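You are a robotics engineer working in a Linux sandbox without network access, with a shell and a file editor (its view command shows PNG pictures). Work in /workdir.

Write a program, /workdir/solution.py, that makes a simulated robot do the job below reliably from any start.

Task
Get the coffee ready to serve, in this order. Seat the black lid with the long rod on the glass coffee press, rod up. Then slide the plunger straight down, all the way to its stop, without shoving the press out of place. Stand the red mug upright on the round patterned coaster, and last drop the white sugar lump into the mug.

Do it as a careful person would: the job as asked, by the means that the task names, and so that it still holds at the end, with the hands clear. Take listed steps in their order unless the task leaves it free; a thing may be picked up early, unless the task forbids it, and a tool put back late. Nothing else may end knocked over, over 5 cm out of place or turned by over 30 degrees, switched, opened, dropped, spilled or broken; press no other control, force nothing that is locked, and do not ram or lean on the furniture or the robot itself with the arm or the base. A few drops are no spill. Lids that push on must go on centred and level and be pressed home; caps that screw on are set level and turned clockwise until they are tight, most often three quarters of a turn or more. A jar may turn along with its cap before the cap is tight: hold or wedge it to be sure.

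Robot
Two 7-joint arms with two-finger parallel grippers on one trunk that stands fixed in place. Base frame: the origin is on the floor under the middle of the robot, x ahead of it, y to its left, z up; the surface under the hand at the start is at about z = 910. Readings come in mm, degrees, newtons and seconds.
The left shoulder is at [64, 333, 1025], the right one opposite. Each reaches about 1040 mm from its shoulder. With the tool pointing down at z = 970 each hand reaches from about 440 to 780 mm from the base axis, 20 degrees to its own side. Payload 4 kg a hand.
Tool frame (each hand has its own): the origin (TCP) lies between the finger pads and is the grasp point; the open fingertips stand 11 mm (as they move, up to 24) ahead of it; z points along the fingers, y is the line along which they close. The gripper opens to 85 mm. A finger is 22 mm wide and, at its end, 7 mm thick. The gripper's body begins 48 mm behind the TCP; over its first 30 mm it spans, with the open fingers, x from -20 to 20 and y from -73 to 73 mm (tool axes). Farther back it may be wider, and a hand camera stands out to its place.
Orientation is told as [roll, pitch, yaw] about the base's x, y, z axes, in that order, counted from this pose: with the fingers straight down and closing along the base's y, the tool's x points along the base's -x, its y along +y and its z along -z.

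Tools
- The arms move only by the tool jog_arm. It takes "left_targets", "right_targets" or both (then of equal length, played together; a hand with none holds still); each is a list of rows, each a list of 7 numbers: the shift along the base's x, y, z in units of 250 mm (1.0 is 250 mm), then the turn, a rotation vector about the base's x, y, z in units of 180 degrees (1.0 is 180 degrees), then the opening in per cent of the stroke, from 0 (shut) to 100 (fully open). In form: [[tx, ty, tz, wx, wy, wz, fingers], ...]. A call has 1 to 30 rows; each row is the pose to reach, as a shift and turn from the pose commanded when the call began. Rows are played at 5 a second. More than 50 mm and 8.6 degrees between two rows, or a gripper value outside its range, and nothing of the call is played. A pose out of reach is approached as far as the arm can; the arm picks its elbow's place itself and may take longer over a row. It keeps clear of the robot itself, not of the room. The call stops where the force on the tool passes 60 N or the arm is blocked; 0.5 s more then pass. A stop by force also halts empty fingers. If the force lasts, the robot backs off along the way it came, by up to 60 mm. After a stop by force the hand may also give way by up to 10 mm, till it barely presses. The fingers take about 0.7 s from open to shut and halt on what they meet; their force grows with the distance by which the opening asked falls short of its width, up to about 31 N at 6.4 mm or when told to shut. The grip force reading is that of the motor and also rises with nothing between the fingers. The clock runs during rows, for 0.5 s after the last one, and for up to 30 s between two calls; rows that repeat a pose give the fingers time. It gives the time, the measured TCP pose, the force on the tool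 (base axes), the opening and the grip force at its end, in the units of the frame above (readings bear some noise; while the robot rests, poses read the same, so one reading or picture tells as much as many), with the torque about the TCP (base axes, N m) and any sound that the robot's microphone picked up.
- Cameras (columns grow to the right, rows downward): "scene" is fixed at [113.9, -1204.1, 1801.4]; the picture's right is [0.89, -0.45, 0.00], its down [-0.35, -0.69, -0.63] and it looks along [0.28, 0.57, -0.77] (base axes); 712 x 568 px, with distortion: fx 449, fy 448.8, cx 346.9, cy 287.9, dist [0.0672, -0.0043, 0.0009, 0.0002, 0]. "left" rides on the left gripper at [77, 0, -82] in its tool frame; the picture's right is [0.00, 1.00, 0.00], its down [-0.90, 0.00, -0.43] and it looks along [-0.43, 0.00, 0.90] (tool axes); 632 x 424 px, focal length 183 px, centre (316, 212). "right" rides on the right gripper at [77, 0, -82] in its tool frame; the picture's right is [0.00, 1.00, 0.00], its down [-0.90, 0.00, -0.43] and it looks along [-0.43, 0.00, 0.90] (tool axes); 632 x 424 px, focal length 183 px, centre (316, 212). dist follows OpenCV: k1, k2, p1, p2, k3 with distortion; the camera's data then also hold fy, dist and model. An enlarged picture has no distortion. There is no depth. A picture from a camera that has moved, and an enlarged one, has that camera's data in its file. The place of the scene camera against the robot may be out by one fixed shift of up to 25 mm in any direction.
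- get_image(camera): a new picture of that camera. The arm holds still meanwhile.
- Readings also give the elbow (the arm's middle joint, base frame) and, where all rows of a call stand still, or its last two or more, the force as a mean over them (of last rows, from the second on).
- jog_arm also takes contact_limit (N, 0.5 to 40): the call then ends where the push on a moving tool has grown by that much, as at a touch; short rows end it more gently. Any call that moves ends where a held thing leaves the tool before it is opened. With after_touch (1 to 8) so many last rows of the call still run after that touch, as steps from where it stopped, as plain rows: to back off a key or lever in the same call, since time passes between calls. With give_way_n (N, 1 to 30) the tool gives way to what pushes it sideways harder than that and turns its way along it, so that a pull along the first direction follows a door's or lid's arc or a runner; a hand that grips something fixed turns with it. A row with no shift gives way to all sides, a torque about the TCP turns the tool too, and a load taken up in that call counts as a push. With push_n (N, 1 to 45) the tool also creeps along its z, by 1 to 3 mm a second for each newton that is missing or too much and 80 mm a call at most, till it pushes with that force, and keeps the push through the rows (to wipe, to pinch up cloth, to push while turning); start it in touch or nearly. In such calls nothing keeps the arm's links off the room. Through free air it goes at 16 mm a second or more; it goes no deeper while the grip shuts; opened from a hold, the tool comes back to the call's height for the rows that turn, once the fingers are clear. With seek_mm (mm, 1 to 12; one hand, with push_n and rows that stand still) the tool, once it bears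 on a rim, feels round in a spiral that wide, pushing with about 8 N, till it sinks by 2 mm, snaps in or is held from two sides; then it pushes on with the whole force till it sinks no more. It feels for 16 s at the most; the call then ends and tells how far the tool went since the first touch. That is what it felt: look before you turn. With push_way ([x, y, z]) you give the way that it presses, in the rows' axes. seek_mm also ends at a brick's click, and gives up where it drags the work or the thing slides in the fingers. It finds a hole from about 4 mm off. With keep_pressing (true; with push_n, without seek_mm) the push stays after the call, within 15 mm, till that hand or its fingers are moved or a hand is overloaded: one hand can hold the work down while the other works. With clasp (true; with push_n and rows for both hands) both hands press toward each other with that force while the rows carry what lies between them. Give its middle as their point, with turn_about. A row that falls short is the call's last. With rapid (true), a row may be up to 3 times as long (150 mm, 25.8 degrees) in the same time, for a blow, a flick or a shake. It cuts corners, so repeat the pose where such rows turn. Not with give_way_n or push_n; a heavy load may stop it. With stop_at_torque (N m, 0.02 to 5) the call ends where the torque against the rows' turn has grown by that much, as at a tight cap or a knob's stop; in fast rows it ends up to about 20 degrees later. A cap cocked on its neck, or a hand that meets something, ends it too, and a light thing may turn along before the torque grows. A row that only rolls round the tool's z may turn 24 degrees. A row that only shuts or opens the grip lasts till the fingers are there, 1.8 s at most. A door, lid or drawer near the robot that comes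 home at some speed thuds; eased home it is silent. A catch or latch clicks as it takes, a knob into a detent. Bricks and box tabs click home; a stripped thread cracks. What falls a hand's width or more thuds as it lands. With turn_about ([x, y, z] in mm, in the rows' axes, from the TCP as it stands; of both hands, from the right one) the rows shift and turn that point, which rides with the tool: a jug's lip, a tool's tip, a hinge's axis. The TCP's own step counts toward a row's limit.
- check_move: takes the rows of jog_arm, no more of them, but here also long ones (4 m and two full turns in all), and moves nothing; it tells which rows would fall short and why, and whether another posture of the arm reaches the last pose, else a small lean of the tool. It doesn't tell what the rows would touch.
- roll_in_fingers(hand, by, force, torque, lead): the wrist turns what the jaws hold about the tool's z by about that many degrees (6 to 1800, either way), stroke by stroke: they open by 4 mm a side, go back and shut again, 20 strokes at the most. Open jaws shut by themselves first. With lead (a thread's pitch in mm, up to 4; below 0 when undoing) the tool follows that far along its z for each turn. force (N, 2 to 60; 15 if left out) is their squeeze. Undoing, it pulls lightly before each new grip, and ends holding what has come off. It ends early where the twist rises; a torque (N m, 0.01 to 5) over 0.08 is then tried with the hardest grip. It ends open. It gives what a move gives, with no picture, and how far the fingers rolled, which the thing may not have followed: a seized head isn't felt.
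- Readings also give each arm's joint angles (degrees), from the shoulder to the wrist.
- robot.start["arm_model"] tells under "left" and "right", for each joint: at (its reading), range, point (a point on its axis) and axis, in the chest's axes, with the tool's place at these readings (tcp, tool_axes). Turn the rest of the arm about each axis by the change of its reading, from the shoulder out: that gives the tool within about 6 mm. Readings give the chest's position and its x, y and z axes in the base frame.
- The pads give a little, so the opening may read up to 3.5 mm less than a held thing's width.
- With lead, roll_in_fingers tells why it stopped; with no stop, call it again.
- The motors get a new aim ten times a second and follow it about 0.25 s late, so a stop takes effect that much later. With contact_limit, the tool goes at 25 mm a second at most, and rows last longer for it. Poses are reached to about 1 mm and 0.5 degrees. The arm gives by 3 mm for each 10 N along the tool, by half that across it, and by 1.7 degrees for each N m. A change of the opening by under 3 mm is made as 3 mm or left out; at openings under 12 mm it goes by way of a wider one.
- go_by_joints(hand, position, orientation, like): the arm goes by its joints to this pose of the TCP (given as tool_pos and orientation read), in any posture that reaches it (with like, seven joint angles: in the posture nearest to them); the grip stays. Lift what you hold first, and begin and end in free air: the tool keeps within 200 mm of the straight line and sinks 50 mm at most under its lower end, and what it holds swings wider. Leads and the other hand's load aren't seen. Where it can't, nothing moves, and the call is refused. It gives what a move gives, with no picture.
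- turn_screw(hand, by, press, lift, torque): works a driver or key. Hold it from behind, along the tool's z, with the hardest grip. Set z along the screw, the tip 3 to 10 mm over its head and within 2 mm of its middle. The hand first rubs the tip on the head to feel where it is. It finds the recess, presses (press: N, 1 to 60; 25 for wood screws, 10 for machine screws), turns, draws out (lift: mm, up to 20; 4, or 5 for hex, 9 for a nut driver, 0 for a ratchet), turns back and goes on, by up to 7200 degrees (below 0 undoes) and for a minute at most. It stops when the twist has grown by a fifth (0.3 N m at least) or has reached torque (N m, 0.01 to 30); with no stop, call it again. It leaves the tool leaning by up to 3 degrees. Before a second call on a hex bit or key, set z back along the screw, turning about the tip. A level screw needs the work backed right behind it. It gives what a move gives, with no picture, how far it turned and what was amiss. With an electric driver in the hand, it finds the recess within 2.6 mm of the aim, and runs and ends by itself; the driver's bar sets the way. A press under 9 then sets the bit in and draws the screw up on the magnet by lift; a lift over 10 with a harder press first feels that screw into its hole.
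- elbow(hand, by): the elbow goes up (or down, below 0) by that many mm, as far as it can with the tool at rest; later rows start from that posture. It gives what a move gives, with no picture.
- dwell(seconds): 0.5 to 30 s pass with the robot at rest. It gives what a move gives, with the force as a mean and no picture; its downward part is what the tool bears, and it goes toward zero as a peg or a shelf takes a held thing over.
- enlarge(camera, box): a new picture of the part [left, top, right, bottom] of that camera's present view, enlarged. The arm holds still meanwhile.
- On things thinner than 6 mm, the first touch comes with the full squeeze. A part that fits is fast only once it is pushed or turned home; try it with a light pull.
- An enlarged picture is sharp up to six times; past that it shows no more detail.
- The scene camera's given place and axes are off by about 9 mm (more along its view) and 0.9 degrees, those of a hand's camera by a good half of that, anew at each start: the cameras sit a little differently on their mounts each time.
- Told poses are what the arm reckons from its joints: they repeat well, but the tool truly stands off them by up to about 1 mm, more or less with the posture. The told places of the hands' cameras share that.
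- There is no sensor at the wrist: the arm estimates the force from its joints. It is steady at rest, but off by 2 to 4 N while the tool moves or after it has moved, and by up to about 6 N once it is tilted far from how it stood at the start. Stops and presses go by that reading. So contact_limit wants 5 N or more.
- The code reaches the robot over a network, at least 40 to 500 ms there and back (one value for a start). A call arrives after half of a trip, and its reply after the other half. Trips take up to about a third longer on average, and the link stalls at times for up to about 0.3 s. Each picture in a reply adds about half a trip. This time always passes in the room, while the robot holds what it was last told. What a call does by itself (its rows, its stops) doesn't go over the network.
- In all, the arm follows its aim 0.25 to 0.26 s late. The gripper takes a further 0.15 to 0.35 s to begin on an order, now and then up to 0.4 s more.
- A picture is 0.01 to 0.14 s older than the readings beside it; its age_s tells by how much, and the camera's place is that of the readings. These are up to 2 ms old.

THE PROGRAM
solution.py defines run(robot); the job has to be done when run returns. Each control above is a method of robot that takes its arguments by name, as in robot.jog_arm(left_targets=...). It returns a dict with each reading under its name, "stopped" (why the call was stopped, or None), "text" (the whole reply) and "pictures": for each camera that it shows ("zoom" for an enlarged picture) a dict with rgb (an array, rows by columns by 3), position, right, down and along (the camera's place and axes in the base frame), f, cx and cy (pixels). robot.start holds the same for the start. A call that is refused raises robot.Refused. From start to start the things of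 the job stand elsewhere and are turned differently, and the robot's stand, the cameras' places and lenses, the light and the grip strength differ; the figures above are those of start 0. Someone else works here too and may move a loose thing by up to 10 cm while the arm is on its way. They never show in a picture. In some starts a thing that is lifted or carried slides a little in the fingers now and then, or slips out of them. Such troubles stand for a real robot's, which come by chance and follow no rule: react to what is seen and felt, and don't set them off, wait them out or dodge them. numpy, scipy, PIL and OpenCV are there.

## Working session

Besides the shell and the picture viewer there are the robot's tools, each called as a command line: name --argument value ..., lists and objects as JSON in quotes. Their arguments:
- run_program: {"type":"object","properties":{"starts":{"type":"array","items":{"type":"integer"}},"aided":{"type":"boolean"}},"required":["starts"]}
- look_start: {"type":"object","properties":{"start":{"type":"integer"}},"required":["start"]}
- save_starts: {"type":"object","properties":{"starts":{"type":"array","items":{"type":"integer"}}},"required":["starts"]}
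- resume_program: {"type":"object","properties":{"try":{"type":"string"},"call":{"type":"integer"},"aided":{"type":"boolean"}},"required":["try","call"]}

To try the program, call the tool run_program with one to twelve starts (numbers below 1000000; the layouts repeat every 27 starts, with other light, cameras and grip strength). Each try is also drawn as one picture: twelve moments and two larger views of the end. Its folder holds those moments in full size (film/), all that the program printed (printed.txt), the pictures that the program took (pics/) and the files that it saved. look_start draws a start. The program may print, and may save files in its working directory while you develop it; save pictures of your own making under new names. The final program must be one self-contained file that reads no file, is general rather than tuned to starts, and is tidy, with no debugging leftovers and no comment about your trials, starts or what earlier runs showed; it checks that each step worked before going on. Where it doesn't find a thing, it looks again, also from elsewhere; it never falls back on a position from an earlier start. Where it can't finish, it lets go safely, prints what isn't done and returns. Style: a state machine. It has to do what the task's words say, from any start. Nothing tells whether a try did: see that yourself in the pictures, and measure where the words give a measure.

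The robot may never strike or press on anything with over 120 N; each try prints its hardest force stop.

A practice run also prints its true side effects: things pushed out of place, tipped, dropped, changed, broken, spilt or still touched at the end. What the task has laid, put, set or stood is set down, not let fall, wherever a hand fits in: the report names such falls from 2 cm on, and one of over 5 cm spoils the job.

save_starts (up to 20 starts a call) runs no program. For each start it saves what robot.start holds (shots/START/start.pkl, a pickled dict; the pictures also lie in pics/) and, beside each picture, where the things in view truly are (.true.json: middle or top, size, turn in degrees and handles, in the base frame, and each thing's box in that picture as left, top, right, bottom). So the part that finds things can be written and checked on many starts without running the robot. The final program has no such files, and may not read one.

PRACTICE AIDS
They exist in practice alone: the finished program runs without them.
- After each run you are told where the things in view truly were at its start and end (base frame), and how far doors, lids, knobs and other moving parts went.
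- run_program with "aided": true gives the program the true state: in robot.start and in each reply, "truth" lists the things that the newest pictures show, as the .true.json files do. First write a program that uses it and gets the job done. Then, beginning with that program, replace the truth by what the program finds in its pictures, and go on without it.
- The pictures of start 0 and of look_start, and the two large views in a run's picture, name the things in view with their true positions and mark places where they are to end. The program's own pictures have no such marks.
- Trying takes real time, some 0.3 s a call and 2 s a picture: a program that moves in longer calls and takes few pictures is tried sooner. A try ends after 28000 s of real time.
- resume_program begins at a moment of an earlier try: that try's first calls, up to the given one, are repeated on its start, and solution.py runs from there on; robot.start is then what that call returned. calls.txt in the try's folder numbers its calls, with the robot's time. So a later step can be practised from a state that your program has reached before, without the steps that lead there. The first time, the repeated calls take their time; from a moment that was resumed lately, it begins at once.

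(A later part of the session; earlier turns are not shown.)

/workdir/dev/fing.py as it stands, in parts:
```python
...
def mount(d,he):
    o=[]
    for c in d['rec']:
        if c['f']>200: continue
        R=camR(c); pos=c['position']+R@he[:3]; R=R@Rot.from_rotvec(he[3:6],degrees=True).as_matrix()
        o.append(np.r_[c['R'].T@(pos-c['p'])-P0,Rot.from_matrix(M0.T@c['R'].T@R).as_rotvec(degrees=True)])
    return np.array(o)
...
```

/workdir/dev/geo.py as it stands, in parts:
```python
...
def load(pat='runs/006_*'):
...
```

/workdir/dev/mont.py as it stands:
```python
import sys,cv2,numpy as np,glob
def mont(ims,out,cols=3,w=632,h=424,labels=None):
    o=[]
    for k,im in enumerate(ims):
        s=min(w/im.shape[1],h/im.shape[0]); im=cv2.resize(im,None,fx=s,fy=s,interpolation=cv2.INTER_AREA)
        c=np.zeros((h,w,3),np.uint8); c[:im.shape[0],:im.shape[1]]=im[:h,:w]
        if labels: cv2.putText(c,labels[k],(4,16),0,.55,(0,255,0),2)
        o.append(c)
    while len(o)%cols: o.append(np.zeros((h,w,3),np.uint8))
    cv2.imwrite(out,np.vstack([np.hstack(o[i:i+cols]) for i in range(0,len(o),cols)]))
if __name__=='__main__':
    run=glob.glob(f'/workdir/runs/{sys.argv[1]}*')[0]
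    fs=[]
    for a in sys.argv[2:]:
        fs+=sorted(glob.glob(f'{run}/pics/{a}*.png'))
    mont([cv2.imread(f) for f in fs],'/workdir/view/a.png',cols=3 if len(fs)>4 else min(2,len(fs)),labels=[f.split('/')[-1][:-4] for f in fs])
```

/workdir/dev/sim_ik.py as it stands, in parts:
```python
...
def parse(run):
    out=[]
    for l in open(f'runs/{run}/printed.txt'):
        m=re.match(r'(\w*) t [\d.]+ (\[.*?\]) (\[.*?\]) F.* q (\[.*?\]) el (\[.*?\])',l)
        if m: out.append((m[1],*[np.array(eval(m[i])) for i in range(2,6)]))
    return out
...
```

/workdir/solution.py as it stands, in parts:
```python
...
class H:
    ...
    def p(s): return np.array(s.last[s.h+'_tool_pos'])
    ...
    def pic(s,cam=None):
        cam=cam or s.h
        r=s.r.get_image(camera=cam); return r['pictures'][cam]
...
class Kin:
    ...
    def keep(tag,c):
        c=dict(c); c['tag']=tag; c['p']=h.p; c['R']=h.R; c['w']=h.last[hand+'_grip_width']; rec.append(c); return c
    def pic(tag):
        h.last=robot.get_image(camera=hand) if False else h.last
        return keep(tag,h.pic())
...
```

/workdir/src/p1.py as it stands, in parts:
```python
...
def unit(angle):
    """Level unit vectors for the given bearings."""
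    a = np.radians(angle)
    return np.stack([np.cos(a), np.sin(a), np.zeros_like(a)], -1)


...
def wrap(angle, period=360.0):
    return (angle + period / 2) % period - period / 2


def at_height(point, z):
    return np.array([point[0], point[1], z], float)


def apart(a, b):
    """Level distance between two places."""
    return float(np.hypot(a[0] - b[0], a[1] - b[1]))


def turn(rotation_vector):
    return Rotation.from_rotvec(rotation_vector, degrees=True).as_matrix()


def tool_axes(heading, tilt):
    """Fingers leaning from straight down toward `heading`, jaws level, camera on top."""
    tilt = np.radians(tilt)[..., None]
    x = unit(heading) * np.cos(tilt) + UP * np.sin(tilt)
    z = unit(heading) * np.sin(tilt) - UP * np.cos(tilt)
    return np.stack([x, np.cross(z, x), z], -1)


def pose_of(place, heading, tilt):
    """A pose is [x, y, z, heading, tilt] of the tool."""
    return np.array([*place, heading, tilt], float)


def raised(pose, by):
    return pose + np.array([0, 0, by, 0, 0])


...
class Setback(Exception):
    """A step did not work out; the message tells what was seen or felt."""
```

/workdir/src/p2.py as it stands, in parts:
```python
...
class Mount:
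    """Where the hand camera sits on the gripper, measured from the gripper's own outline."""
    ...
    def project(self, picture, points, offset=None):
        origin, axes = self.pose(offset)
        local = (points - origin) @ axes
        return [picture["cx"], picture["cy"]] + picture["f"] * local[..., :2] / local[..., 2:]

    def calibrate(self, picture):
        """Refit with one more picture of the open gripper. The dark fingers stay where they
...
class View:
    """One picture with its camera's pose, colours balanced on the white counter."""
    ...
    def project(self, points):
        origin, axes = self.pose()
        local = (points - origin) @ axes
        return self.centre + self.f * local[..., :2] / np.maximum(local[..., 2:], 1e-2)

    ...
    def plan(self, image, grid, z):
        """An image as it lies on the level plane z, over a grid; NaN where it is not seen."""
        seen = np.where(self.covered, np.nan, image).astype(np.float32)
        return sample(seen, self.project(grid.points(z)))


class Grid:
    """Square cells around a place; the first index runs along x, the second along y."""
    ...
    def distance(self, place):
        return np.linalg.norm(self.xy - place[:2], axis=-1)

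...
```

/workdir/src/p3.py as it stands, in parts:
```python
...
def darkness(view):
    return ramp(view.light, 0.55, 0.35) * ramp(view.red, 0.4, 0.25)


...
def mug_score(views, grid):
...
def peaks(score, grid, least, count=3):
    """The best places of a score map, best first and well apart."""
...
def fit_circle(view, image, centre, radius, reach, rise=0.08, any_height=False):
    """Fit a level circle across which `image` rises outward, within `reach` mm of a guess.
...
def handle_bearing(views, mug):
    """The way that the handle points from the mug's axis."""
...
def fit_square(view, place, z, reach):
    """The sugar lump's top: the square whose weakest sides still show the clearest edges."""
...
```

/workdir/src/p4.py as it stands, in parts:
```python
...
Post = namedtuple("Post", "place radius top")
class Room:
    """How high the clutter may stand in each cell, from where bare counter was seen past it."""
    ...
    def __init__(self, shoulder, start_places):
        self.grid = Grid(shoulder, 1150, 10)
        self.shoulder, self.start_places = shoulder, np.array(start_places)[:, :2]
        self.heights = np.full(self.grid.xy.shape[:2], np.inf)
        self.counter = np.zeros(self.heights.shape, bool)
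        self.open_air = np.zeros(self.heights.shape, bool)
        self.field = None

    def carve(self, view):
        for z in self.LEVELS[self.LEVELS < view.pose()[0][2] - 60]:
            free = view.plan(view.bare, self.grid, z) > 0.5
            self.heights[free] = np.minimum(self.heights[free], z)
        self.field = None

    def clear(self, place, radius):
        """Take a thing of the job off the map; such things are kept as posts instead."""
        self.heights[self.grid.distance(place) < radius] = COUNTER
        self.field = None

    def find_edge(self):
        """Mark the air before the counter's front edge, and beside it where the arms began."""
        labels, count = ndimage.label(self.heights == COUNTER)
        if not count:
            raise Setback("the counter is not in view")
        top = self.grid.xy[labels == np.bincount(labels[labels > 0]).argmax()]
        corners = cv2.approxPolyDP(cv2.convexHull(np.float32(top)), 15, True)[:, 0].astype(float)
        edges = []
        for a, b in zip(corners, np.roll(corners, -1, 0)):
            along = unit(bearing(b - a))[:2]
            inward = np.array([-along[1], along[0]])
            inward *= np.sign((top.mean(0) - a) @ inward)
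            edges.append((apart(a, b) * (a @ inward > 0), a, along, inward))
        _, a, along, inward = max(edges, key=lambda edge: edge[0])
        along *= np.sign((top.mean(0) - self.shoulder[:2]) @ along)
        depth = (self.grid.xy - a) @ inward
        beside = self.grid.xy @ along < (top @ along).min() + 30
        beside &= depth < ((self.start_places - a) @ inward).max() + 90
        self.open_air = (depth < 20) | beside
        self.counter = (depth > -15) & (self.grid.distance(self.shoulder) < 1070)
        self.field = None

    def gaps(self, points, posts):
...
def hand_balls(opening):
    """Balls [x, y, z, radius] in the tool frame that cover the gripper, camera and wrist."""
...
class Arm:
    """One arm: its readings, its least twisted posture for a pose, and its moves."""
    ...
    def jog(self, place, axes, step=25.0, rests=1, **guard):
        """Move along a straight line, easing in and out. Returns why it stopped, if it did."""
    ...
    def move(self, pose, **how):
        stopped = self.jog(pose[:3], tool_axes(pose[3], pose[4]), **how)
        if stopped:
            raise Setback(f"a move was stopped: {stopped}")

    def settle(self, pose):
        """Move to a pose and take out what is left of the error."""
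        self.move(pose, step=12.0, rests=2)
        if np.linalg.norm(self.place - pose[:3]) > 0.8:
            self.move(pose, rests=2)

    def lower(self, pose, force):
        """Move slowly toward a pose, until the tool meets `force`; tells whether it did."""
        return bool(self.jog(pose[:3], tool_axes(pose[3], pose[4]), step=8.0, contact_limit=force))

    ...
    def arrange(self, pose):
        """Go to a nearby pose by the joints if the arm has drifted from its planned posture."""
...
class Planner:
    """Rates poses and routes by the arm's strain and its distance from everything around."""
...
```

```bash
cd /workdir; cat > src/p5.py <<'E'

# ------------------------------------------------------------------ the job

SEATED = COUNTER + PRESS_HEIGHT - LID_SKIRT      # height of the lid's base on the press
MUG_GRIP = 76.0                                  # height of the grip above the mug's base
SCORES = {"lid": (lid_score, 0.3), "press": (press_score, 0.3), "mug": (mug_score, 0.45),
          "coaster": (coaster_score, 0.45), "sugar": (sugar_score, 0.2)}
TOPS = {"lid": 110.0, "press": 150.0, "mug": 90.0, "coaster": 50.0, "sugar": 30.0}

Load = namedtuple("Load", "name home width balls")


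def fingertip(heading, tilt, opening):
    """From the TCP to the lowest edge of the fingertips."""
    return tool_axes(heading, tilt) @ [-11, 0, 24 - 13 * (opening / STROKE) ** 2.5]


class Job:
    """The states of the job; each does one step, checks it and returns the next state."""

    def __init__(self, robot):
        self.robot = robot
        self.mount = Mount()
        self.arm = self.room = self.planner = None
        self.views = []           # recent wide pictures from the hand
        self.leads = {}           # likely places of each thing, from the last survey
        self.places = {}          # measured places
        self.handle = 0.0         # bearing of the mug's handle
        self.sugar_faces = 0.0    # bearing of the lump's faces
        self.press_view = None    # the open press from above
        self.knob_top = None      # set once the lid is on the press
        self.load = None
        self.target = None        # the pose in which the load is to be let go
        self.surveys = 0

    # ---- looking

    def view_of(self, picture):
        return View(picture, self.mount, (self.arm.place, self.arm.axes), self.arm.opening)

    def look(self, picture=None):
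        picture = picture or self.robot.get_image(camera=self.arm.side)["pictures"][self.arm.side]
        if self.arm.opening > STROKE - 1 and not self.load:
            self.mount.calibrate(picture)
        view = self.view_of(picture)
        if not self.load and self.mount.quality > 0.5:
            self.room.carve(view)
        self.views.append(view)
        return view

    def zoom(self, view, point, radius):
        """An enlarged picture of what lies within `radius` mm of a point in a wide view."""
        size = np.array(view.light.shape[::-1])
        half = view.f * radius / np.linalg.norm(point - view.pose()[0])
        half = np.clip(half, size[1] / 12, size[1] / 2) * size / size[1]
        middle = np.clip(view.project(point), half, size - half)
        box = np.r_[middle - half, middle + half].round().astype(int).tolist()
        return self.view_of(self.robot.enlarge(camera=self.arm.side, box=box)["pictures"]["zoom"])

    def look_down(self, place, height):
        """Bring the camera as nearly over a place as is safe, at about this height, and look."""
        self.arm.grip(STROKE) if self.arm.asked < STROKE else None
        options = []
        for back, swing, tilt, rise in product((0, 30, 60, 100, 150, 210, 280), range(-60, 61, 15),
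                                               range(15, 66, 10), (0, 60, 120)):
            heading = self.arm.outward(place) + swing
            if -22 < np.degrees(np.arctan2(back, height + rise - COUNTER)) - (tilt - 25) < 25:
                camera = at_height(place, height + rise) - back * unit(heading)
                pose = pose_of(camera - tool_axes(heading, tilt) @ Mount.ORIGIN, heading, tilt)
                options.append((back / 2 + rise / 4 + abs(swing) / 5 + abs(tilt - 30) / 4, [pose]))
        self.travel(self.choose(options, "look from")[0])
        return self.look()

    def measure(self, name, view, guess):
        """Find a thing exactly in a view from above, up to 130 mm from the guess."""
        score, least = SCORES[name]
        grid = Grid(guess, 240, 2)
        scores = score([view], grid) * (grid.distance(guess) < 130)
        for place in peaks(scores, grid, least):
            place = getattr(self, "measure_" + name)(view, place)
            if place is not None:
                self.places[name] = at_height(place, COUNTER)
                self.leads.pop(name, None)
                self.room.clear(place, {"lid": 66, "sugar": 25}.get(name, 58))
                return True
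        return False

    def lid_brim(self, view, guess):
        """The middle of the lid's brim in space, from its place and size in an enlarged view."""
        close = self.zoom(view, guess, 80)
        fits = [fit_circle(close, close.light, guess + UP * dz, LID_RADIUS, 8, 0.12, True)
                for dz in (-15, 0, 15)]
        best = max(fits, key=lambda fit: fit.support)
        return best.centre if best.support > 0.5 else None

    def measure_lid(self, view, place):
        fit = fit_circle(view, view.light, at_height(place, COUNTER + LID_BRIM), LID_RADIUS, 8, 0.12)
        return fit.centre if fit.support > 0.55 else None

    def measure_press(self, view, place):
        rim = at_height(place, COUNTER + PRESS_HEIGHT)
        close = self.zoom(view, rim, 85)
        fits = [fit_circle(close, np.log(close.light + 0.5), rim + [dx, dy, 0], PRESS_RADIUS, 3, 0.03)
                for dx, dy in product(range(-16, 17, 4), repeat=2)]
        best = max(fits, key=lambda fit: fit.support)
        self.press_view = view
        return best.centre if best.support > 0.55 else None

    def measure_mug(self, view, place):
        fit = fit_circle(view, view.red, at_height(place, COUNTER + MUG_HEIGHT), MUG_BORE, 5)
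        if fit.support < 0.5:
            return None
        views = [v for v in self.views[-2:] if v is view or self.shows_mug(v, fit.centre)]
        self.handle, clarity = handle_bearing(views, fit.centre)
        if clarity < 0.15:
            return None
        self.room.clear(fit.centre + 62 * unit(self.handle), 30)
        return fit.centre

    @staticmethod
    def shows_mug(view, place):
        grid = Grid(place, 100, 2)
        return np.nanmax(mug_score([view], grid)[grid.distance(place) < 8]) > 0.5

    def measure_coaster(self, view, place):
        grid = Grid(place, 30, 0.5)
        pink = np.nan_to_num(view.plan(view.red - view.yellow, grid, COUNTER + COASTER_HEIGHT))
        for _ in range(6):
            heart = pink * (grid.distance(place) < 16)
            weight = (heart - 0.5 * heart.max()).clip(0) + 1e-9
            place = np.tensordot(weight, grid.xy) / weight.sum()
        return place

    def measure_sugar(self, view, place):
        top = at_height(place, COUNTER + SUGAR_HEIGHT)
        square = fit_square(self.zoom(view, top, 45), place, top[2], 12)
        self.sugar_faces = square.bearing
        return square.centre if square.contrast > 0.08 else None

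    def survey(self):
        """Look along the counter from several places and note where each thing may be."""
        first = len(self.views) if self.surveys else 0
        spots = self.room.spots(self.surveys)
        self.surveys += 1
        if apart(spots[-1], self.arm.place) < apart(spots[0], self.arm.place):
            spots = spots[::-1]
        for spot in spots:
            self.look_down(spot, COUNTER + 400)
            self.room.find_edge()
        grid = Grid(spots.mean(0), 690, 3)
        self.leads = {}
        for name, (score, least) in SCORES.items():
            scores = score(self.views[first:], grid) * self.room.on_counter(grid)
            self.leads[name] = peaks(scores, grid, least)

    def locate(self, name):
        """Go and look at a thing from above; search the counter anew if it is not there."""
        for _ in range(3):
            guesses = [self.places[name]] if name in self.places else []
            for guess in guesses + self.leads.get(name, []):
                if any(apart(guess, place) < 45 for other, place in self.places.items()
                       if other != name):
                    continue
                if self.measure(name, self.look_down(guess, COUNTER + TOPS[name] + 200), guess):
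                    return self.places[name]
            self.places.pop(name, None)
            self.survey()
        raise Setback(f"the {name} is not to be seen")

    # ---- moving

    def posts(self, *left_out):
        """The things of the job as upright cylinders for the arm to keep away from."""
        shapes = {"lid": [(52, 42), (14, KNOB_TOP)], "mug": [(42, MUG_HEIGHT + COASTER_HEIGHT)],
                  "press": [(50, PRESS_HEIGHT)]}
        if self.knob_top:
            shapes["press"] = [(52, PRESS_HEIGHT + 20), (14, self.knob_top - COUNTER)]
            del shapes["lid"]
        posts = []
        for name, parts in shapes.items():
            known = [self.places[name]] if name in self.places else self.leads.get(name, [])[:1]
            if known and name not in left_out and not (self.load and self.load.name == name):
                posts += [Post(known[0], radius, COUNTER + top) for radius, top in parts]
                if name == "mug" and name in self.places:
                    posts.append(Post(known[0] + 60 * unit(self.handle), 20, COUNTER + 85))
        return posts

    def balls(self, opening=None):
        balls = hand_balls(self.arm.opening if opening is None else opening)
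        return np.concatenate([balls, self.load.balls]) if self.load else balls

    def choose(self, options, purpose, *left_out, opening=None):
        _, poses = self.planner.choose(options, self.posts(*left_out), self.balls(opening))
        if poses is None:
            raise Setback(f"there is no safe pose to {purpose}")
        return poses

    def travel(self, goal, *left_out):
        """Go through free air, in short pieces so that the arm keeps its planned posture."""
        route = self.planner.route(self.arm.pose, goal, self.posts(*left_out), self.balls())
        for start, end in zip(route, route[1:]):
            pieces = int(np.ceil(np.linalg.norm((end - start) * [1, 1, 1, 5, 5]) / 200))
            for pose in np.linspace(start, end, pieces + 1)[1:]:
                self.arm.move(pose, step=22.0 if self.load else 36.0)
                self.feel_load()
                self.arm.arrange(pose)
        self.arm.settle(goal)
        self.feel_load()

    def feel_load(self):
        if self.load and self.arm.opening < 0.6 * self.load.width:
            raise Setback(f"the {self.load.name} has slipped out of the fingers")

    def take(self, name, pose, width, balls, lift):
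        """Lower the open fingers around a thing, shut them and lift it."""
        self.arm.move(raised(pose, min(self.arm.place[2] - pose[2], 40)))
        if self.arm.lower(pose, 8) and self.arm.place[2] > pose[2] + 3:
            raise Setback(f"the fingers met something on their way down to the {name}")
        self.arm.settle(pose)
        if not width - 4.5 < self.arm.grip(0) < width + 4:
            raise Setback(f"the fingers shut to {self.arm.opening:.0f} mm, not on the {name}")
        balls = np.array(balls, float).reshape(-1, 4)
        balls[:, :3] = (balls[:, :3] - self.arm.place) @ self.arm.axes
        self.load = Load(name, pose, width, balls)
        self.arm.move(raised(pose, lift), step=12.0, rests=2)
        self.feel_load()

    def let_go(self, rise=60.0):
        """Open the fingers clear of what they hold and draw them straight up."""
        if self.arm.asked < 1:
            self.arm.grip(min(STROKE, self.arm.opening + 25))
        self.load = None
        self.arm.move(raised(self.arm.pose, rise), step=15.0)

    def set_down(self, pose):
        """Lower the load until it stands; returns how far above the expected pose that was."""
        for _ in range(3):
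            if not self.arm.lower(raised(pose, -5), 7) or self.arm.place[2] < pose[2] + 3:
                break
        self.feel_load()
        return self.arm.place[2] - pose[2]

    def recover(self):
        """After a setback: put back what is held, open the fingers and rise."""
        if self.load and self.arm.opening > 0.6 * self.load.width:
            self.arm.move(raised(self.arm.pose, 30))
            self.travel(raised(self.load.home, 40))
            self.set_down(self.load.home)
        self.let_go()

    # ---- states

    def get_ready(self):
        """See on which side the things stand, and bring that side's hand over the counter."""
        grid = Grid(self.robot.start["chest position"], 1200, 4)
        scene, seen = self.robot.start["pictures"]["scene"], []
        for _ in range(3):
            views = [View(scene)]
            seen = [place for score in (mug_score, coaster_score) for place in
                    peaks(score(views, grid) * (grid.xy[..., 0] > 150), grid, 0.7, 1)]
            if seen:
                break
            scene = self.robot.get_image(camera="scene")["pictures"]["scene"]
        if not seen:
            raise Setback("the scene camera shows neither the mug nor the coaster")
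        sides = ["left", "right"] if seen[0][1] > 0 else ["right", "left"]
        arm, idle = (Arm(self.robot, side) for side in sides)
        self.arm, self.room = arm, Room(arm.shoulder, [arm.shoulder, arm.place, idle.place])
        self.planner = Planner(arm, self.room)
        self.look(self.robot.start["pictures"][arm.side])

        idle.jog(np.array([300, 200 * idle.sign, 1220]), idle.axes, step=45.0)
        outward = arm.outward(np.mean([p for p in seen if apart(p, seen[0]) < 700], 0))
        home = pose_of(at_height(arm.shoulder + 400 * unit(outward), COUNTER + 315), outward, 25)
        arm.jog(home[:3], turn(UP * (outward - arm.outward(arm.place))) @ arm.axes, step=40.0)
        arm.arrange(home)
        for tilt in (25, 45):
            arm.settle(pose_of(home[:3], outward, tilt))
            self.look()
        for view in self.views:
            self.room.carve(view)
        self.room.find_edge()
        self.survey()
        return self.pick_lid

    def plan_carry(self, pairs, *left_out):
        """Choose a grip and a release of the same tilt from (tilt's cost, grips, releases)."""
        plans = []
        for cost, grips, releases, opening, width in pairs:
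            posts = self.posts(*left_out)
            first, grip = self.planner.choose(grips, posts, hand_balls(opening))
            second, release = self.planner.choose(releases, posts, hand_balls(opening))
            plans.append((cost + first + second, grip, release))
        cost, grip, release = min(plans, key=lambda plan: plan[0])
        return (grip[0], release[0]) if np.isfinite(cost) else (None, None)

    def headings(self, place, z, tilt, rises, keep=lambda heading: True):
        """Options for the TCP over a place, turned either way from straight outward."""
        outward = self.arm.outward(place)
        return [(abs(swing) / 6, [pose_of(at_height(place, z + rise), outward + swing, tilt)
                                  for rise in rises])
                for swing in range(-80, 81, 5) if keep(outward + swing)]

    def pick_lid(self):
        self.knob_top = None
        self.locate("lid") if "lid" not in self.places else None
        for _ in range(3):
            guess = self.places.get("press")
            press = self.locate("press")
            if apart(self.press_view.pose()[0], press) < 20:
                break
        for _ in range(4):
            lid = self.places["lid"]
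            grip, self.target = self.plan_carry(
                [(abs(tilt - 30), self.headings(lid, COUNTER + KNOB_MIDDLE, tilt, (0, 70)),
                  self.headings(press, SEATED + KNOB_MIDDLE, tilt, (0, 35)), STROKE, KNOB_WIDTH)
                 for tilt in range(20, 56, 5)], "lid")
            if grip is None:
                raise Setback("there is no safe way to carry the lid to the press")
            self.travel(raised(grip, 70))
            if not self.measure("lid", self.look(), lid):
                self.locate("lid")
            elif apart(self.places["lid"], lid) < 10:
                break
        else:
            raise Setback("the lid does not stay in its place")
        grip[:2] = self.places["lid"][:2]
        self.arm.settle(raised(grip, 50))
        disc = [[*(self.places["lid"] + 28 * unit(a) + 25 * UP), 25] for a in range(0, 360, 60)]
        self.take("lid", grip, KNOB_WIDTH, disc, 35)
        return self.seat_lid

    def press_unmoved(self, view):
        """The lid hides the glass, but the dark handle beside it must be where it was."""
        press = self.places["press"]
        grid = Grid(press, 104, 1)
        before, now = (v.plan(darkness(v), grid, COUNTER + 128) for v in (self.press_view, view))
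        ring = np.isfinite(before + now) & (np.abs(grid.distance(press) - 86) < 17)
        before, now = (np.uint8(ring & (plan > 0.6)) for plan in (before, now))
        near_before, near_now = (cv2.dilate(m, np.ones((9, 9))) for m in (before, now))
        changed = (before > near_now).sum() + (now > near_before).sum()
        return changed < 60 + 0.25 * (before.sum() + now.sum())

    def seat_lid(self):
        press, hang = self.places["press"], (KNOB_MIDDLE - LID_BRIM) * UP
        seat = at_height(press, SEATED + LID_BRIM)
        self.travel(raised(self.target, 35))
        for nudge in ([0, 0, 0], *(2.5 * unit(np.arange(0, 360, 90)))):
            view = self.look()
            if not self.press_unmoved(view):
                raise Setback("the press no longer stands where it was measured")
            brim = self.lid_brim(view, self.arm.place - hang)
            if brim is None or apart(brim, self.arm.place) > 12:
                raise Setback("the lid does not hang straight in the fingers")
            pose = self.target.copy()
            pose[:3] = self.arm.place + seat + nudge - brim
            self.arm.settle(raised(pose, 20))
            self.arm.lower(raised(pose, -2), 12)
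            self.feel_load()
            brim = self.lid_brim(self.look(), seat)
            if brim is not None and brim[2] < seat[2] + 6 and apart(brim, seat) < 5:
                self.knob_top = SEATED + KNOB_TOP
                self.let_go(35)
                return self.plunge
            self.arm.settle(raised(self.target, 35))
            self.feel_load()
        raise Setback("the lid does not go into the glass")

    def plunge(self):
        """Push the knob straight down with the shut fingertips until it stops."""
        press = self.places["press"]
        brim = self.lid_brim(self.look(), at_height(press, SEATED + LID_BRIM))
        if brim is None or brim[2] > SEATED + LID_BRIM + 6:
            raise Setback("the lid does not sit on the press")
        heading, tilt = self.target[3:]
        stop = at_height(brim, SEATED + KNOB_TOP - PLUNGER_TRAVEL)
        pose = pose_of(stop - fingertip(heading, tilt, 0), heading, tilt)
        self.arm.settle(raised(pose, PLUNGER_TRAVEL + 14))
        self.arm.grip(0)
        self.arm.lower(raised(pose, 12), 30)
        for force in (20, 30, 40):
            felt = self.arm.lower(raised(pose, -14), force)
            if felt and abs(self.arm.place[2] - pose[2]) < 6:
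                break
        else:
            raise Setback("the plunger's stop was not felt where it should be")
        self.knob_top = stop[2]
        self.arm.move(raised(pose, 60), step=15.0)
        self.arm.grip(STROKE)
        del self.places["lid"]
        return self.pick_mug

    def pick_mug(self):
        coaster = self.locate("coaster")
        self.locate("mug")
        for _ in range(4):
            mug, handle = self.places["mug"], self.handle

            def clear_of_handle(tilt):
                behind = 135 + 0.4 * (tilt - 20) if tilt <= 60 else 181
                return lambda heading: not 50 < abs(wrap(handle - heading)) < behind

            grip, self.target = self.plan_carry(
                [(abs(tilt - 35) / 2,
                  self.headings(mug, COUNTER + MUG_GRIP, tilt, (0, 70), clear_of_handle(tilt)),
                  self.headings(coaster, COUNTER + COASTER_HEIGHT + MUG_GRIP, tilt, (0, 50)),
                  STROKE, 2 * MUG_RADIUS) for tilt in range(20, 77, 4)], "mug")
            if grip is None:
                raise Setback("there is no safe way to carry the mug to the coaster")
            self.travel(raised(grip, 70))
            if not self.measure("mug", self.look(), mug):
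                self.locate("mug")
            elif apart(self.places["mug"], mug) < 10 and abs(wrap(self.handle - handle)) < 10:
                break
        else:
            raise Setback("the mug does not stay in its place")
        mug = self.places["mug"]
        grip[:2] = mug[:2]
        self.arm.settle(raised(grip, 50))
        body = [[*(mug + 45 * UP), 48], [*(mug + 58 * unit(self.handle) + 48 * UP), 28]]
        self.take("mug", grip, 2 * MUG_RADIUS, body, 28)
        return self.place_mug

    def place_mug(self):
        self.travel(raised(self.target, 22))
        view = self.look()
        rim = fit_circle(view, view.red, self.arm.place + (MUG_HEIGHT - MUG_GRIP) * UP,
                         MUG_BORE, 8, any_height=True)
        pose = self.target.copy()
        if rim.support > 0.4:
            pose[:2] += (self.arm.place - rim.centre)[:2]
        self.arm.settle(raised(pose, 15))
        self.set_down(pose)
        self.places["mug"] = self.places["coaster"].copy()
        self.let_go(55)
        if not self.measure("mug", self.look(), self.places["mug"]):
            raise Setback("the mug is not seen upright on the coaster")
        if apart(self.places["mug"], self.places["coaster"]) > 10:
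            raise Setback("the mug stands off the middle of the coaster")
        return self.pick_sugar

    def pick_sugar(self):
        self.locate("sugar")
        for _ in range(4):
            sugar, options = self.places["sugar"], []
            outward = self.arm.outward(sugar)
            for quarter, skew, tilt in product(range(4), range(-15, 16, 5), range(5, 61, 5)):
                swing = wrap(self.sugar_faces + 90 * quarter + skew - outward)
                if abs(swing) <= 100:
                    pose = self.pinch(sugar, outward + swing, tilt)
                    options.append((abs(swing) / 8 + abs(skew) + abs(tilt - 15) / 2,
                                    [pose, raised(pose, 70)]))
            grip = self.choose(options, "pick up the sugar", opening=42)[0]
            self.arm.grip(42)
            self.travel(raised(grip, 70))
            if not self.measure("sugar", self.look(), sugar):
                self.locate("sugar")
            elif apart(self.places["sugar"], sugar) < 8:
                break
        else:
            raise Setback("the sugar does not stay in its place")
        grip = self.pinch(self.places["sugar"], *grip[3:])
        self.arm.settle(raised(grip, 30))
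        self.take("sugar", grip, SUGAR_WIDTH, [], 30)
        return self.drop_sugar

    @staticmethod
    def pinch(sugar, heading, tilt):
        """The pose in which the pads, just clear of the counter, cover most of the lump."""
        slope = np.tan(np.radians(tilt))
        ahead = (min(22 * np.cos(np.radians(tilt)), 8 / slope) - 8 * slope) / 2
        edge = sugar - ahead * unit(heading) + 2 * UP
        return pose_of(edge - fingertip(heading, tilt, SUGAR_WIDTH), heading, tilt)

    def drop_sugar(self):
        rim = COUNTER + COASTER_HEIGHT + MUG_HEIGHT
        for _ in range(3):
            mug, options = self.places["mug"], []
            for swing, tilt in product(range(-60, 61, 10), range(10, 71, 5)):
                heading = self.arm.outward(mug) + swing
                depth = 28 * np.cos(np.radians(tilt))
                edge = at_height(mug, rim - depth) + (tilt / 4 - 10) * unit(heading)
                pose = pose_of(edge - fingertip(heading, tilt, SUGAR_WIDTH), heading, tilt)
                options.append((abs(swing) / 6 + tilt / 2, [pose, raised(pose, depth + 40)]))
            inside, over = self.choose(options, "reach into the mug", "mug")
            self.travel(over)
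            if not self.measure("mug", self.look(), mug):
                raise Setback("the mug is not below the sugar")
            if apart(self.places["mug"], mug) < 5:
                break
        self.arm.lower(inside, 7)
        self.feel_load()
        self.arm.grip(SUGAR_WIDTH + 12)
        self.let_go(over[2] - inside[2])
        return self.check

    def check(self):
        view = self.look_down(self.places["mug"], COUNTER + 290)
        self.zoom(view, at_height(self.places["mug"], COUNTER + 30), 45)
        return None


def run(robot):
    job = Job(robot)
    state, setbacks = job.get_ready, 0
    again = {"seat_lid": "pick_lid", "place_mug": "pick_mug", "drop_sugar": "pick_sugar"}
    while state:
        try:
            state = state()
        except Setback as setback:
            print(f"{state.__name__}: {setback}")
            setbacks += 1
            try:
                job.recover()
            except Setback as e:
                print("recover", e)
            if setbacks > 3 or state.__name__ == "get_ready":
                print("Not done")
                return
            state = getattr(job, again.get(state.__name__, state.__name__))
    print("Done")
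E
python3 - <<'E'
s=open('/workdir/src/p4.py').read()
s=s.replace('''        self.counter = np.zeros(self.heights.shape, bool)
''','''        self.edge = None
''').replace('''        self.counter = (depth > -15) & (self.grid.distance(self.shoulder) < 1070)
        self.field = None
''','''        begin = max((top @ along).min() + 130, self.shoulder[:2] @ along)
        self.edge = a + (begin - a @ along) * along, along, inward
        self.field = None

    def on_counter(self, grid):
        """Which cells of a grid lie behind the counter's front edge and within reach."""
        begin, _, inward = self.edge
        return ((grid.xy - begin) @ inward > -10) & (grid.distance(self.shoulder) < 1070)

    def spots(self, round_):
        """Places along the counter to look down on; other ones in each round."""
        begin, along, inward = self.edge
        steps = np.array([0, 230, 460]) + (0, 110, 40)[round_ % 3]
        return begin + np.outer(steps, along) + (150, 230, 70)[round_ % 3] * inward
''')
open('/workdir/src/p4.py','w').write(s)
E
cat > dev/harness.py <<'E'


# ---- dev harness (not part of the final program)
import pickle as _pk, time as _tm, traceback as _tb
_run = run
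def run(robot):
    L = open('log.txt', 'w'); REC = []; T = {}; J = [None]; now = [0]
    def log(*a): print(f'{now[0]:.0f}', *a, file=L, flush=True)
    np.set_printoptions(precision=1, suppress=True, linewidth=200)
    NM = {'cafetiere lid': ('lid', 0), 'cafetiere': ('press', 24.5), 'mug': ('mug', 19.5), 'coaster': ('coaster', 0), 'sugar lump': ('sugar', 0), 'cafetiere plunger': ('rod', 0)}
    def tr(r):
        for t in r.get('truth', []) or []:
            if t['name'] in NM:
                k, off = NM[t['name']]; p = np.array(t['centre']) - off * unit(float(t['yaw']))
                if k in T and np.linalg.norm(p - T[k]) > 2 and not (J[0] and J[0].load and J[0].load.name in (k, 'lid')): log('TRUTH moved', k, T[k], '->', p)
                T[k] = p; T[k + '_yaw'] = t['yaw']
    tr(robot.start)
    class P:
        Refused = robot.Refused; start = robot.start
        def __getattr__(s, n):
            def f(**k):
                r = getattr(robot, n)(**k); tr(r); now[0] = r.get('time_s', now[0])
                if J[0] and J[0].arm and n in ('jog_arm', 'go_by_joints'):
                    h = J[0].arm.side
                    log('   ', n[:3], np.array(r[h + '_tool_pos']), 'F', np.array(r[h + '_wrist_force']).round(), 'w', r[h + '_grip_width'], 'q', np.array(r[h + '_joint angles']).round().astype(int), k.get('contact_limit', ''), r['stopped'] or '', *[l for l in r['text'].split('\n') if 'sound' in l or 'heard' in l])
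                return r
            return f
    def wrapm(cls, n, after):
        o = getattr(cls, n)
        def f(s, *a, **k):
            if cls is Job: J[0] = s
            if after is None: log('==', n)
            r = o(s, *a, **k)
            if after: after(s, r, *a)
            return r
        f.__name__ = n; setattr(cls, n, f)
    for n in 'get_ready pick_lid seat_lid plunge pick_mug place_mug pick_sugar drop_sugar check recover'.split(): wrapm(Job, n, None)
    def rec(s, v, pic):
        REC.append(dict(pic=dict(pic), tool=v.tool, w=s.arm.opening, T=dict(T), load=s.load and s.load.name, mount=s.mount.offset.copy(), t=now[0])); log('pic', len(REC) - 1, s.arm.pose, f'f{pic["f"]:.0f}', f'q{s.mount.quality:.2f}')
    wrapm(Job, 'view_of', rec)
    wrapm(Job, 'measure', lambda s, r, n, v, g: log('measure', n, r, s.places.get(n), 'err', (s.places[n] - T[n])[:2] if r and n in T else None))
    wrapm(Job, 'survey', lambda s, r: log('leads', {k: [(p.round().tolist(), round(apart(p, T[k])) if k in T else None) for p in v] for k, v in s.leads.items()}))
    wrapm(Job, 'lid_brim', lambda s, r, v, g: log('brim', r, 'err', None if r is None or 'lid' not in T else r - T['lid'] + [0, 0, 3], 'lid-press', T['lid'] - T['press'] if 'press' in T and 'lid' in T else None))
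    wrapm(Planner, 'route', lambda s, r, *a: log('route', *r))
    oi = Setback.__init__
    def si(s, *a): oi(s, *a); log('SETBACK', *a)
    Setback.__init__ = si
    try: _run(P())
    except Exception: log(_tb.format_exc()); print('CRASH', _tb.format_exc()[-300:])
    log('cpu', _tm.process_time())
    for r in REC: r['pic']['rgb'] = cv2.imencode('.png', r['pic']['rgb'])[1]
    _pk.dump(dict(rec=REC, side=J[0].arm and J[0].arm.side, room=J[0].room and (J[0].room.heights, J[0].room.open_air, J[0].room.grid.corner)), open('rec.pkl', 'wb'))
E
cat > dev/build.sh <<'E'
#!/bin/bash
cd /workdir; cat src/p*.py > solution.py; for f in "$@"; do cat dev/$f.py >> solution.py; done; python3 -c "import ast;ast.parse(open('solution.py').read())" && wc -l solution.py
E
chmod +x dev/build.sh; dev/build.sh harness; df -h /workdir | tail -1; du -sh runs
```

```text
1256 solution.py
/dev/vda        252G  1.8G   80G   3% /
205M	runs
```

run_program --starts '[0,4]' --aided true

```text
start 0: the program crashed; ended at 0 s after 0 calls; force stops 0; side effects: none; picture: runs/007_start0/film.png
truly, at the start (base frame, mm): cafetiere lid middle [360.0, -643.0, 930.0], turned -15.0 degrees; cafetiere middle [527.0, -271.0, 992.0], turned 60.0 degrees; cafetiere plunger middle [360.0, -643.0, 1002.0], slid to 0.5 (shut 0.0, open 130.0); mug middle [466.0, -874.0, 955.0], turned 55.0 degrees; coaster middle [325.0, -995.0, 913.0], turned -62.0 degrees; sugar lump middle [306.0, -744.0, 916.0], turned 172.0 degrees; pepper mill head middle [638.0, -242.0, 1144.0], turned to 0.0 degrees (shut 0.0, open 360.0); spice jar middle [600.0, -193.0, 952.0], turned -90.0 degrees; pepper mill middle [638.0, -242.0, 1012.0], turned -90.0 degrees; radio volume knob middle [736.0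, -201.0, 1206.0], turned to 0.0 degrees (shut 0.0, open 140.0); radio tuning knob middle [736.0, -263.0, 1206.0], turned to 0.0 degrees (shut 0.0, open 180.0); vinegar bottle middle [600.0, -502.0, 1042.0], turned -90.0 degrees; oil bottle middle [600.0, -427.0, 1005.0], turned -90.0 degrees
truly, at the end (base frame, mm): cafetiere lid middle [360.0, -643.0, 930.0], turned -15.0 degrees; cafetiere middle [527.0, -271.0, 992.0], turned 60.0 degrees; cafetiere plunger middle [360.0, -643.0, 1002.0], slid to 0.5 (shut 0.0, open 130.0); mug middle [466.0, -874.0, 955.0], turned 55.0 degrees; coaster middle [325.0, -995.0, 913.0], turned -62.0 degrees; sugar lump middle [306.0, -744.0, 916.0], turned 172.0 degrees; pepper mill head middle [638.0, -242.0, 1144.0], turned to 0.0 degrees (shut 0.0, open 360.0); spice jar middle [600.0, -193.0, 952.0], turned -90.0 degrees; pepper mill middle [638.0, -242.0, 1012.0], turned -90.0 degrees; radio volume knob middle [736.0, -201.0, 1206.0], turned to 0.0 degrees (shut 0.0, open 140.0); radio tuning knob middle [736.0, -263.0, 1206.0], turned to 0.0 degrees (shut 0.0, open 180.0); vinegar bottle middle [600.0, -502.0, 1042.0], turned -90.0 degrees; oil bottle middle [600.0, -427.0, 1005.0], turned -90.0 degrees
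truly, parts that move: cafetiere plunger slides from 0 (shut) to 130 (open) mm: 0.5 at the start, 0.5 to 0.5 on the way, 0.5 at the end; pepper mill head turns from 0 (shut) to 360 (open) degrees: 0 at the start, 0 to 0 on the way, 0 at the end; radio volume knob turns from 0 (shut) to 140 (open) degrees: 0 at the start, 0 to 0 on the way, 0 at the end; radio tuning knob turns from 0 (shut) to 180 (open) degrees: 0 at the start, 0 to 0 on the way, 0 at the end
Traceback (most recent call last):
  File "solution.py", line 1221, in run
    tr(robot.start)
    ~~^^^^^^^^^^^^^
  File "solution.py", line 1218, in tr
    k, off = NM[t['name']]; p = np.array(t['centre']) - off * unit(float(t['yaw']))
                                                                         ~^^^^^^^
KeyError: 'yaw'

start 4: the program crashed; ended at 0 s after 0 calls; force stops 0; side effects: none; picture: runs/007_start4/film.png
truly, at the start (base frame, mm): cafetiere lid middle [478.0, 376.0, 930.0], turned 90.0 degrees; cafetiere middle [321.0, 477.0, 992.0], turned 150.0 degrees; cafetiere plunger middle [478.0, 376.0, 1002.0], slid to 0.5 (shut 0.0, open 130.0); mug middle [730.0, 408.0, 955.0], turned 65.0 degrees; coaster middle [1014.0, 434.0, 913.0], turned 60.0 degrees; sugar lump middle [554.0, 484.0, 916.0], turned 147.0 degrees; pepper mill head middle [292.0, 588.0, 1144.0], turned to 0.0 degrees (shut 0.0, open 360.0); radio tuning knob middle [313.0, 686.0, 1206.0], turned to 0.0 degrees (shut 0.0, open 180.0); pepper mill middle [292.0, 588.0, 1012.0], turned 0.0 degrees; radio volume knob middle [251.0, 686.0, 1206.0], turned to 0.0 degrees (shut 0.0, open 140.0); spice jar middle [412.0, 580.0, 975.0], turned 0.0 degrees; spice jar middle [243.0, 550.0, 952.0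], turned 0.0 degrees; radio middle [282.0, 730.0, 1235.0], turned 0.0 degrees; oil bottle middle [477.0, 550.0, 1005.0], turned 0.0 degrees; recipe tin lid middle [307.0, 735.0, 1098.0], turned 0.0 degrees; vinegar bottle middle [552.0, 550.0, 1042.0], turned 0.0 degrees
truly, at the end (base frame, mm): cafetiere lid middle [478.0, 376.0, 930.0], turned 90.0 degrees; cafetiere middle [321.0, 477.0, 992.0], turned 150.0 degrees; cafetiere plunger middle [478.0, 376.0, 1002.0], slid to 0.5 (shut 0.0, open 130.0); mug middle [730.0, 408.0, 955.0], turned 65.0 degrees; coaster middle [1014.0, 434.0, 913.0], turned 60.0 degrees; sugar lump middle [554.0, 484.0, 916.0], turned 147.0 degrees; pepper mill head middle [292.0, 588.0, 1144.0], turned to 0.0 degrees (shut 0.0, open 360.0); radio tuning knob middle [313.0, 686.0, 1206.0], turned to 0.0 degrees (shut 0.0, open 180.0); pepper mill middle [292.0, 588.0, 1012.0], turned 0.0 degrees; radio volume knob middle [251.0, 686.0, 1206.0], turned to 0.0 degrees (shut 0.0, open 140.0); spice jar middle [412.0, 580.0, 975.0], turned 0.0 degrees; spice jar middle [243.0, 550.0, 952.0], turned 0.0 degrees; radio middle [282.0, 730.0, 1235.0], turned 0.0 degrees; oil bottle middle [477.0, 550.0, 1005.0], turned 0.0 degrees; recipe tin lid middle [307.0, 735.0, 1098.0], turned 0.0 degrees; vinegar bottle middle [552.0, 550.0, 1042.0], turned 0.0 degrees
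truly, parts that move: cafetiere plunger slides from 0 (shut) to 130 (open) mm: 0.5 at the start, 0.5 to 0.5 on the way, 0.5 at the end; pepper mill head turns from 0 (shut) to 360 (open) degrees: 0 at the start, 0 to 0 on the way, 0 at the end; radio tuning knob turns from 0 (shut) to 180 (open) degrees: 0 at the start, 0 to 0 on the way, 0 at the end; radio volume knob turns from 0 (shut) to 140 (open) degrees: 0 at the start, 0 to 0 on the way, 0 at the end
Traceback (most recent call last):
  File "solution.py", line 1221, in run
    tr(robot.start)
    ~~^^^^^^^^^^^^^
  File "solution.py", line 1218, in tr
    k, off = NM[t['name']]; p = np.array(t['centre']) - off * unit(float(t['yaw']))
                                                                         ~^^^^^^^
KeyError: 'yaw'
```

```bash
cd /workdir; sed -i "s/float(t\['yaw'\])/float(t.get('yaw', 0))/; s/= t\['yaw'\]/= t.get('yaw')/" dev/harness.py; dev/build.sh harness
```

```text
1256 solution.py
```

run_program --starts '[0]' --aided true

```text
start 0: the program ran to its end; ended at 162 s after 96 calls; force stops 0; side effects: none; picture: runs/008_start0/film.png
truly, at the start (base frame, mm): cafetiere lid middle [360.0, -643.0, 930.0], turned -15.0 degrees; cafetiere middle [527.0, -271.0, 992.0], turned 60.0 degrees; cafetiere plunger middle [360.0, -643.0, 1002.0], slid to 0.5 (shut 0.0, open 130.0); mug middle [466.0, -874.0, 955.0], turned 55.0 degrees; coaster middle [325.0, -995.0, 913.0], turned -62.0 degrees; sugar lump middle [306.0, -744.0, 916.0], turned 172.0 degrees; pepper mill head middle [638.0, -242.0, 1144.0], turned to 0.0 degrees (shut 0.0, open 360.0); spice jar middle [600.0, -193.0, 952.0], turned -90.0 degrees; pepper mill middle [638.0, -242.0, 1012.0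], turned -90.0 degrees; radio volume knob middle [736.0, -201.0, 1206.0], turned to 0.0 degrees (shut 0.0, open 140.0); radio tuning knob middle [736.0, -263.0, 1206.0], turned to 0.0 degrees (shut 0.0, open 180.0); vinegar bottle middle [600.0, -502.0, 1042.0], turned -90.0 degrees; oil bottle middle [600.0, -427.0, 1005.0], turned -90.0 degrees
truly, at the end (base frame, mm): cafetiere lid middle [360.0, -643.0, 930.0], turned -15.0 degrees; cafetiere middle [527.0, -271.0, 992.0], turned 60.0 degrees; cafetiere plunger middle [360.0, -643.0, 1002.0], slid to 0.5 (shut 0.0, open 130.0); mug middle [466.0, -874.0, 955.0], turned 55.0 degrees; coaster middle [325.0, -995.0, 913.0], turned -62.0 degrees; sugar lump middle [306.0, -744.0, 916.0], turned 172.0 degrees; pepper mill head middle [638.0, -242.0, 1144.0], turned to 0.0 degrees (shut 0.0, open 360.0); radio tuning knob middle [736.0, -263.0, 1206.0], turned to 0.0 degrees (shut 0.0, open 180.0); radio volume knob middle [736.0, -201.0, 1206.0], turned to 0.0 degrees (shut 0.0, open 140.0)
truly, parts that move: cafetiere plunger slides from 0 (shut) to 130 (open) mm: 0.5 at the start, 0.5 to 0.5 on the way, 0.5 at the end; pepper mill head turns from 0 (shut) to 360 (open) degrees: 0 at the start, 0 to 0 on the way, 0 at the end; radio volume knob turns from 0 (shut) to 140 (open) degrees: 0 at the start, 0 to 0 on the way, 0 at the end; radio tuning knob turns from 0 (shut) to 180 (open) degrees: 0 at the start, 0 to 0 on the way, 0 at the end; pan drawer slides from 0 (shut) to 400 (open) mm: 0 at the start, 0 to 0 on the way, 0 at the end; narrow drawer slides from 0 (shut) to 400 (open) mm: 0 at the start, 0 to 0 on the way, 0 at the end; radio socket switch turns from 0 (shut) to 50 (open) degrees: 50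 at the start, 50 to 50 on the way, 50 at the end
pick_lid: there is no safe pose to look from
pick_lid: there is no safe pose to look from
pick_lid: there is no safe pose to look from
pick_lid: there is no safe pose to look from
Not done
```

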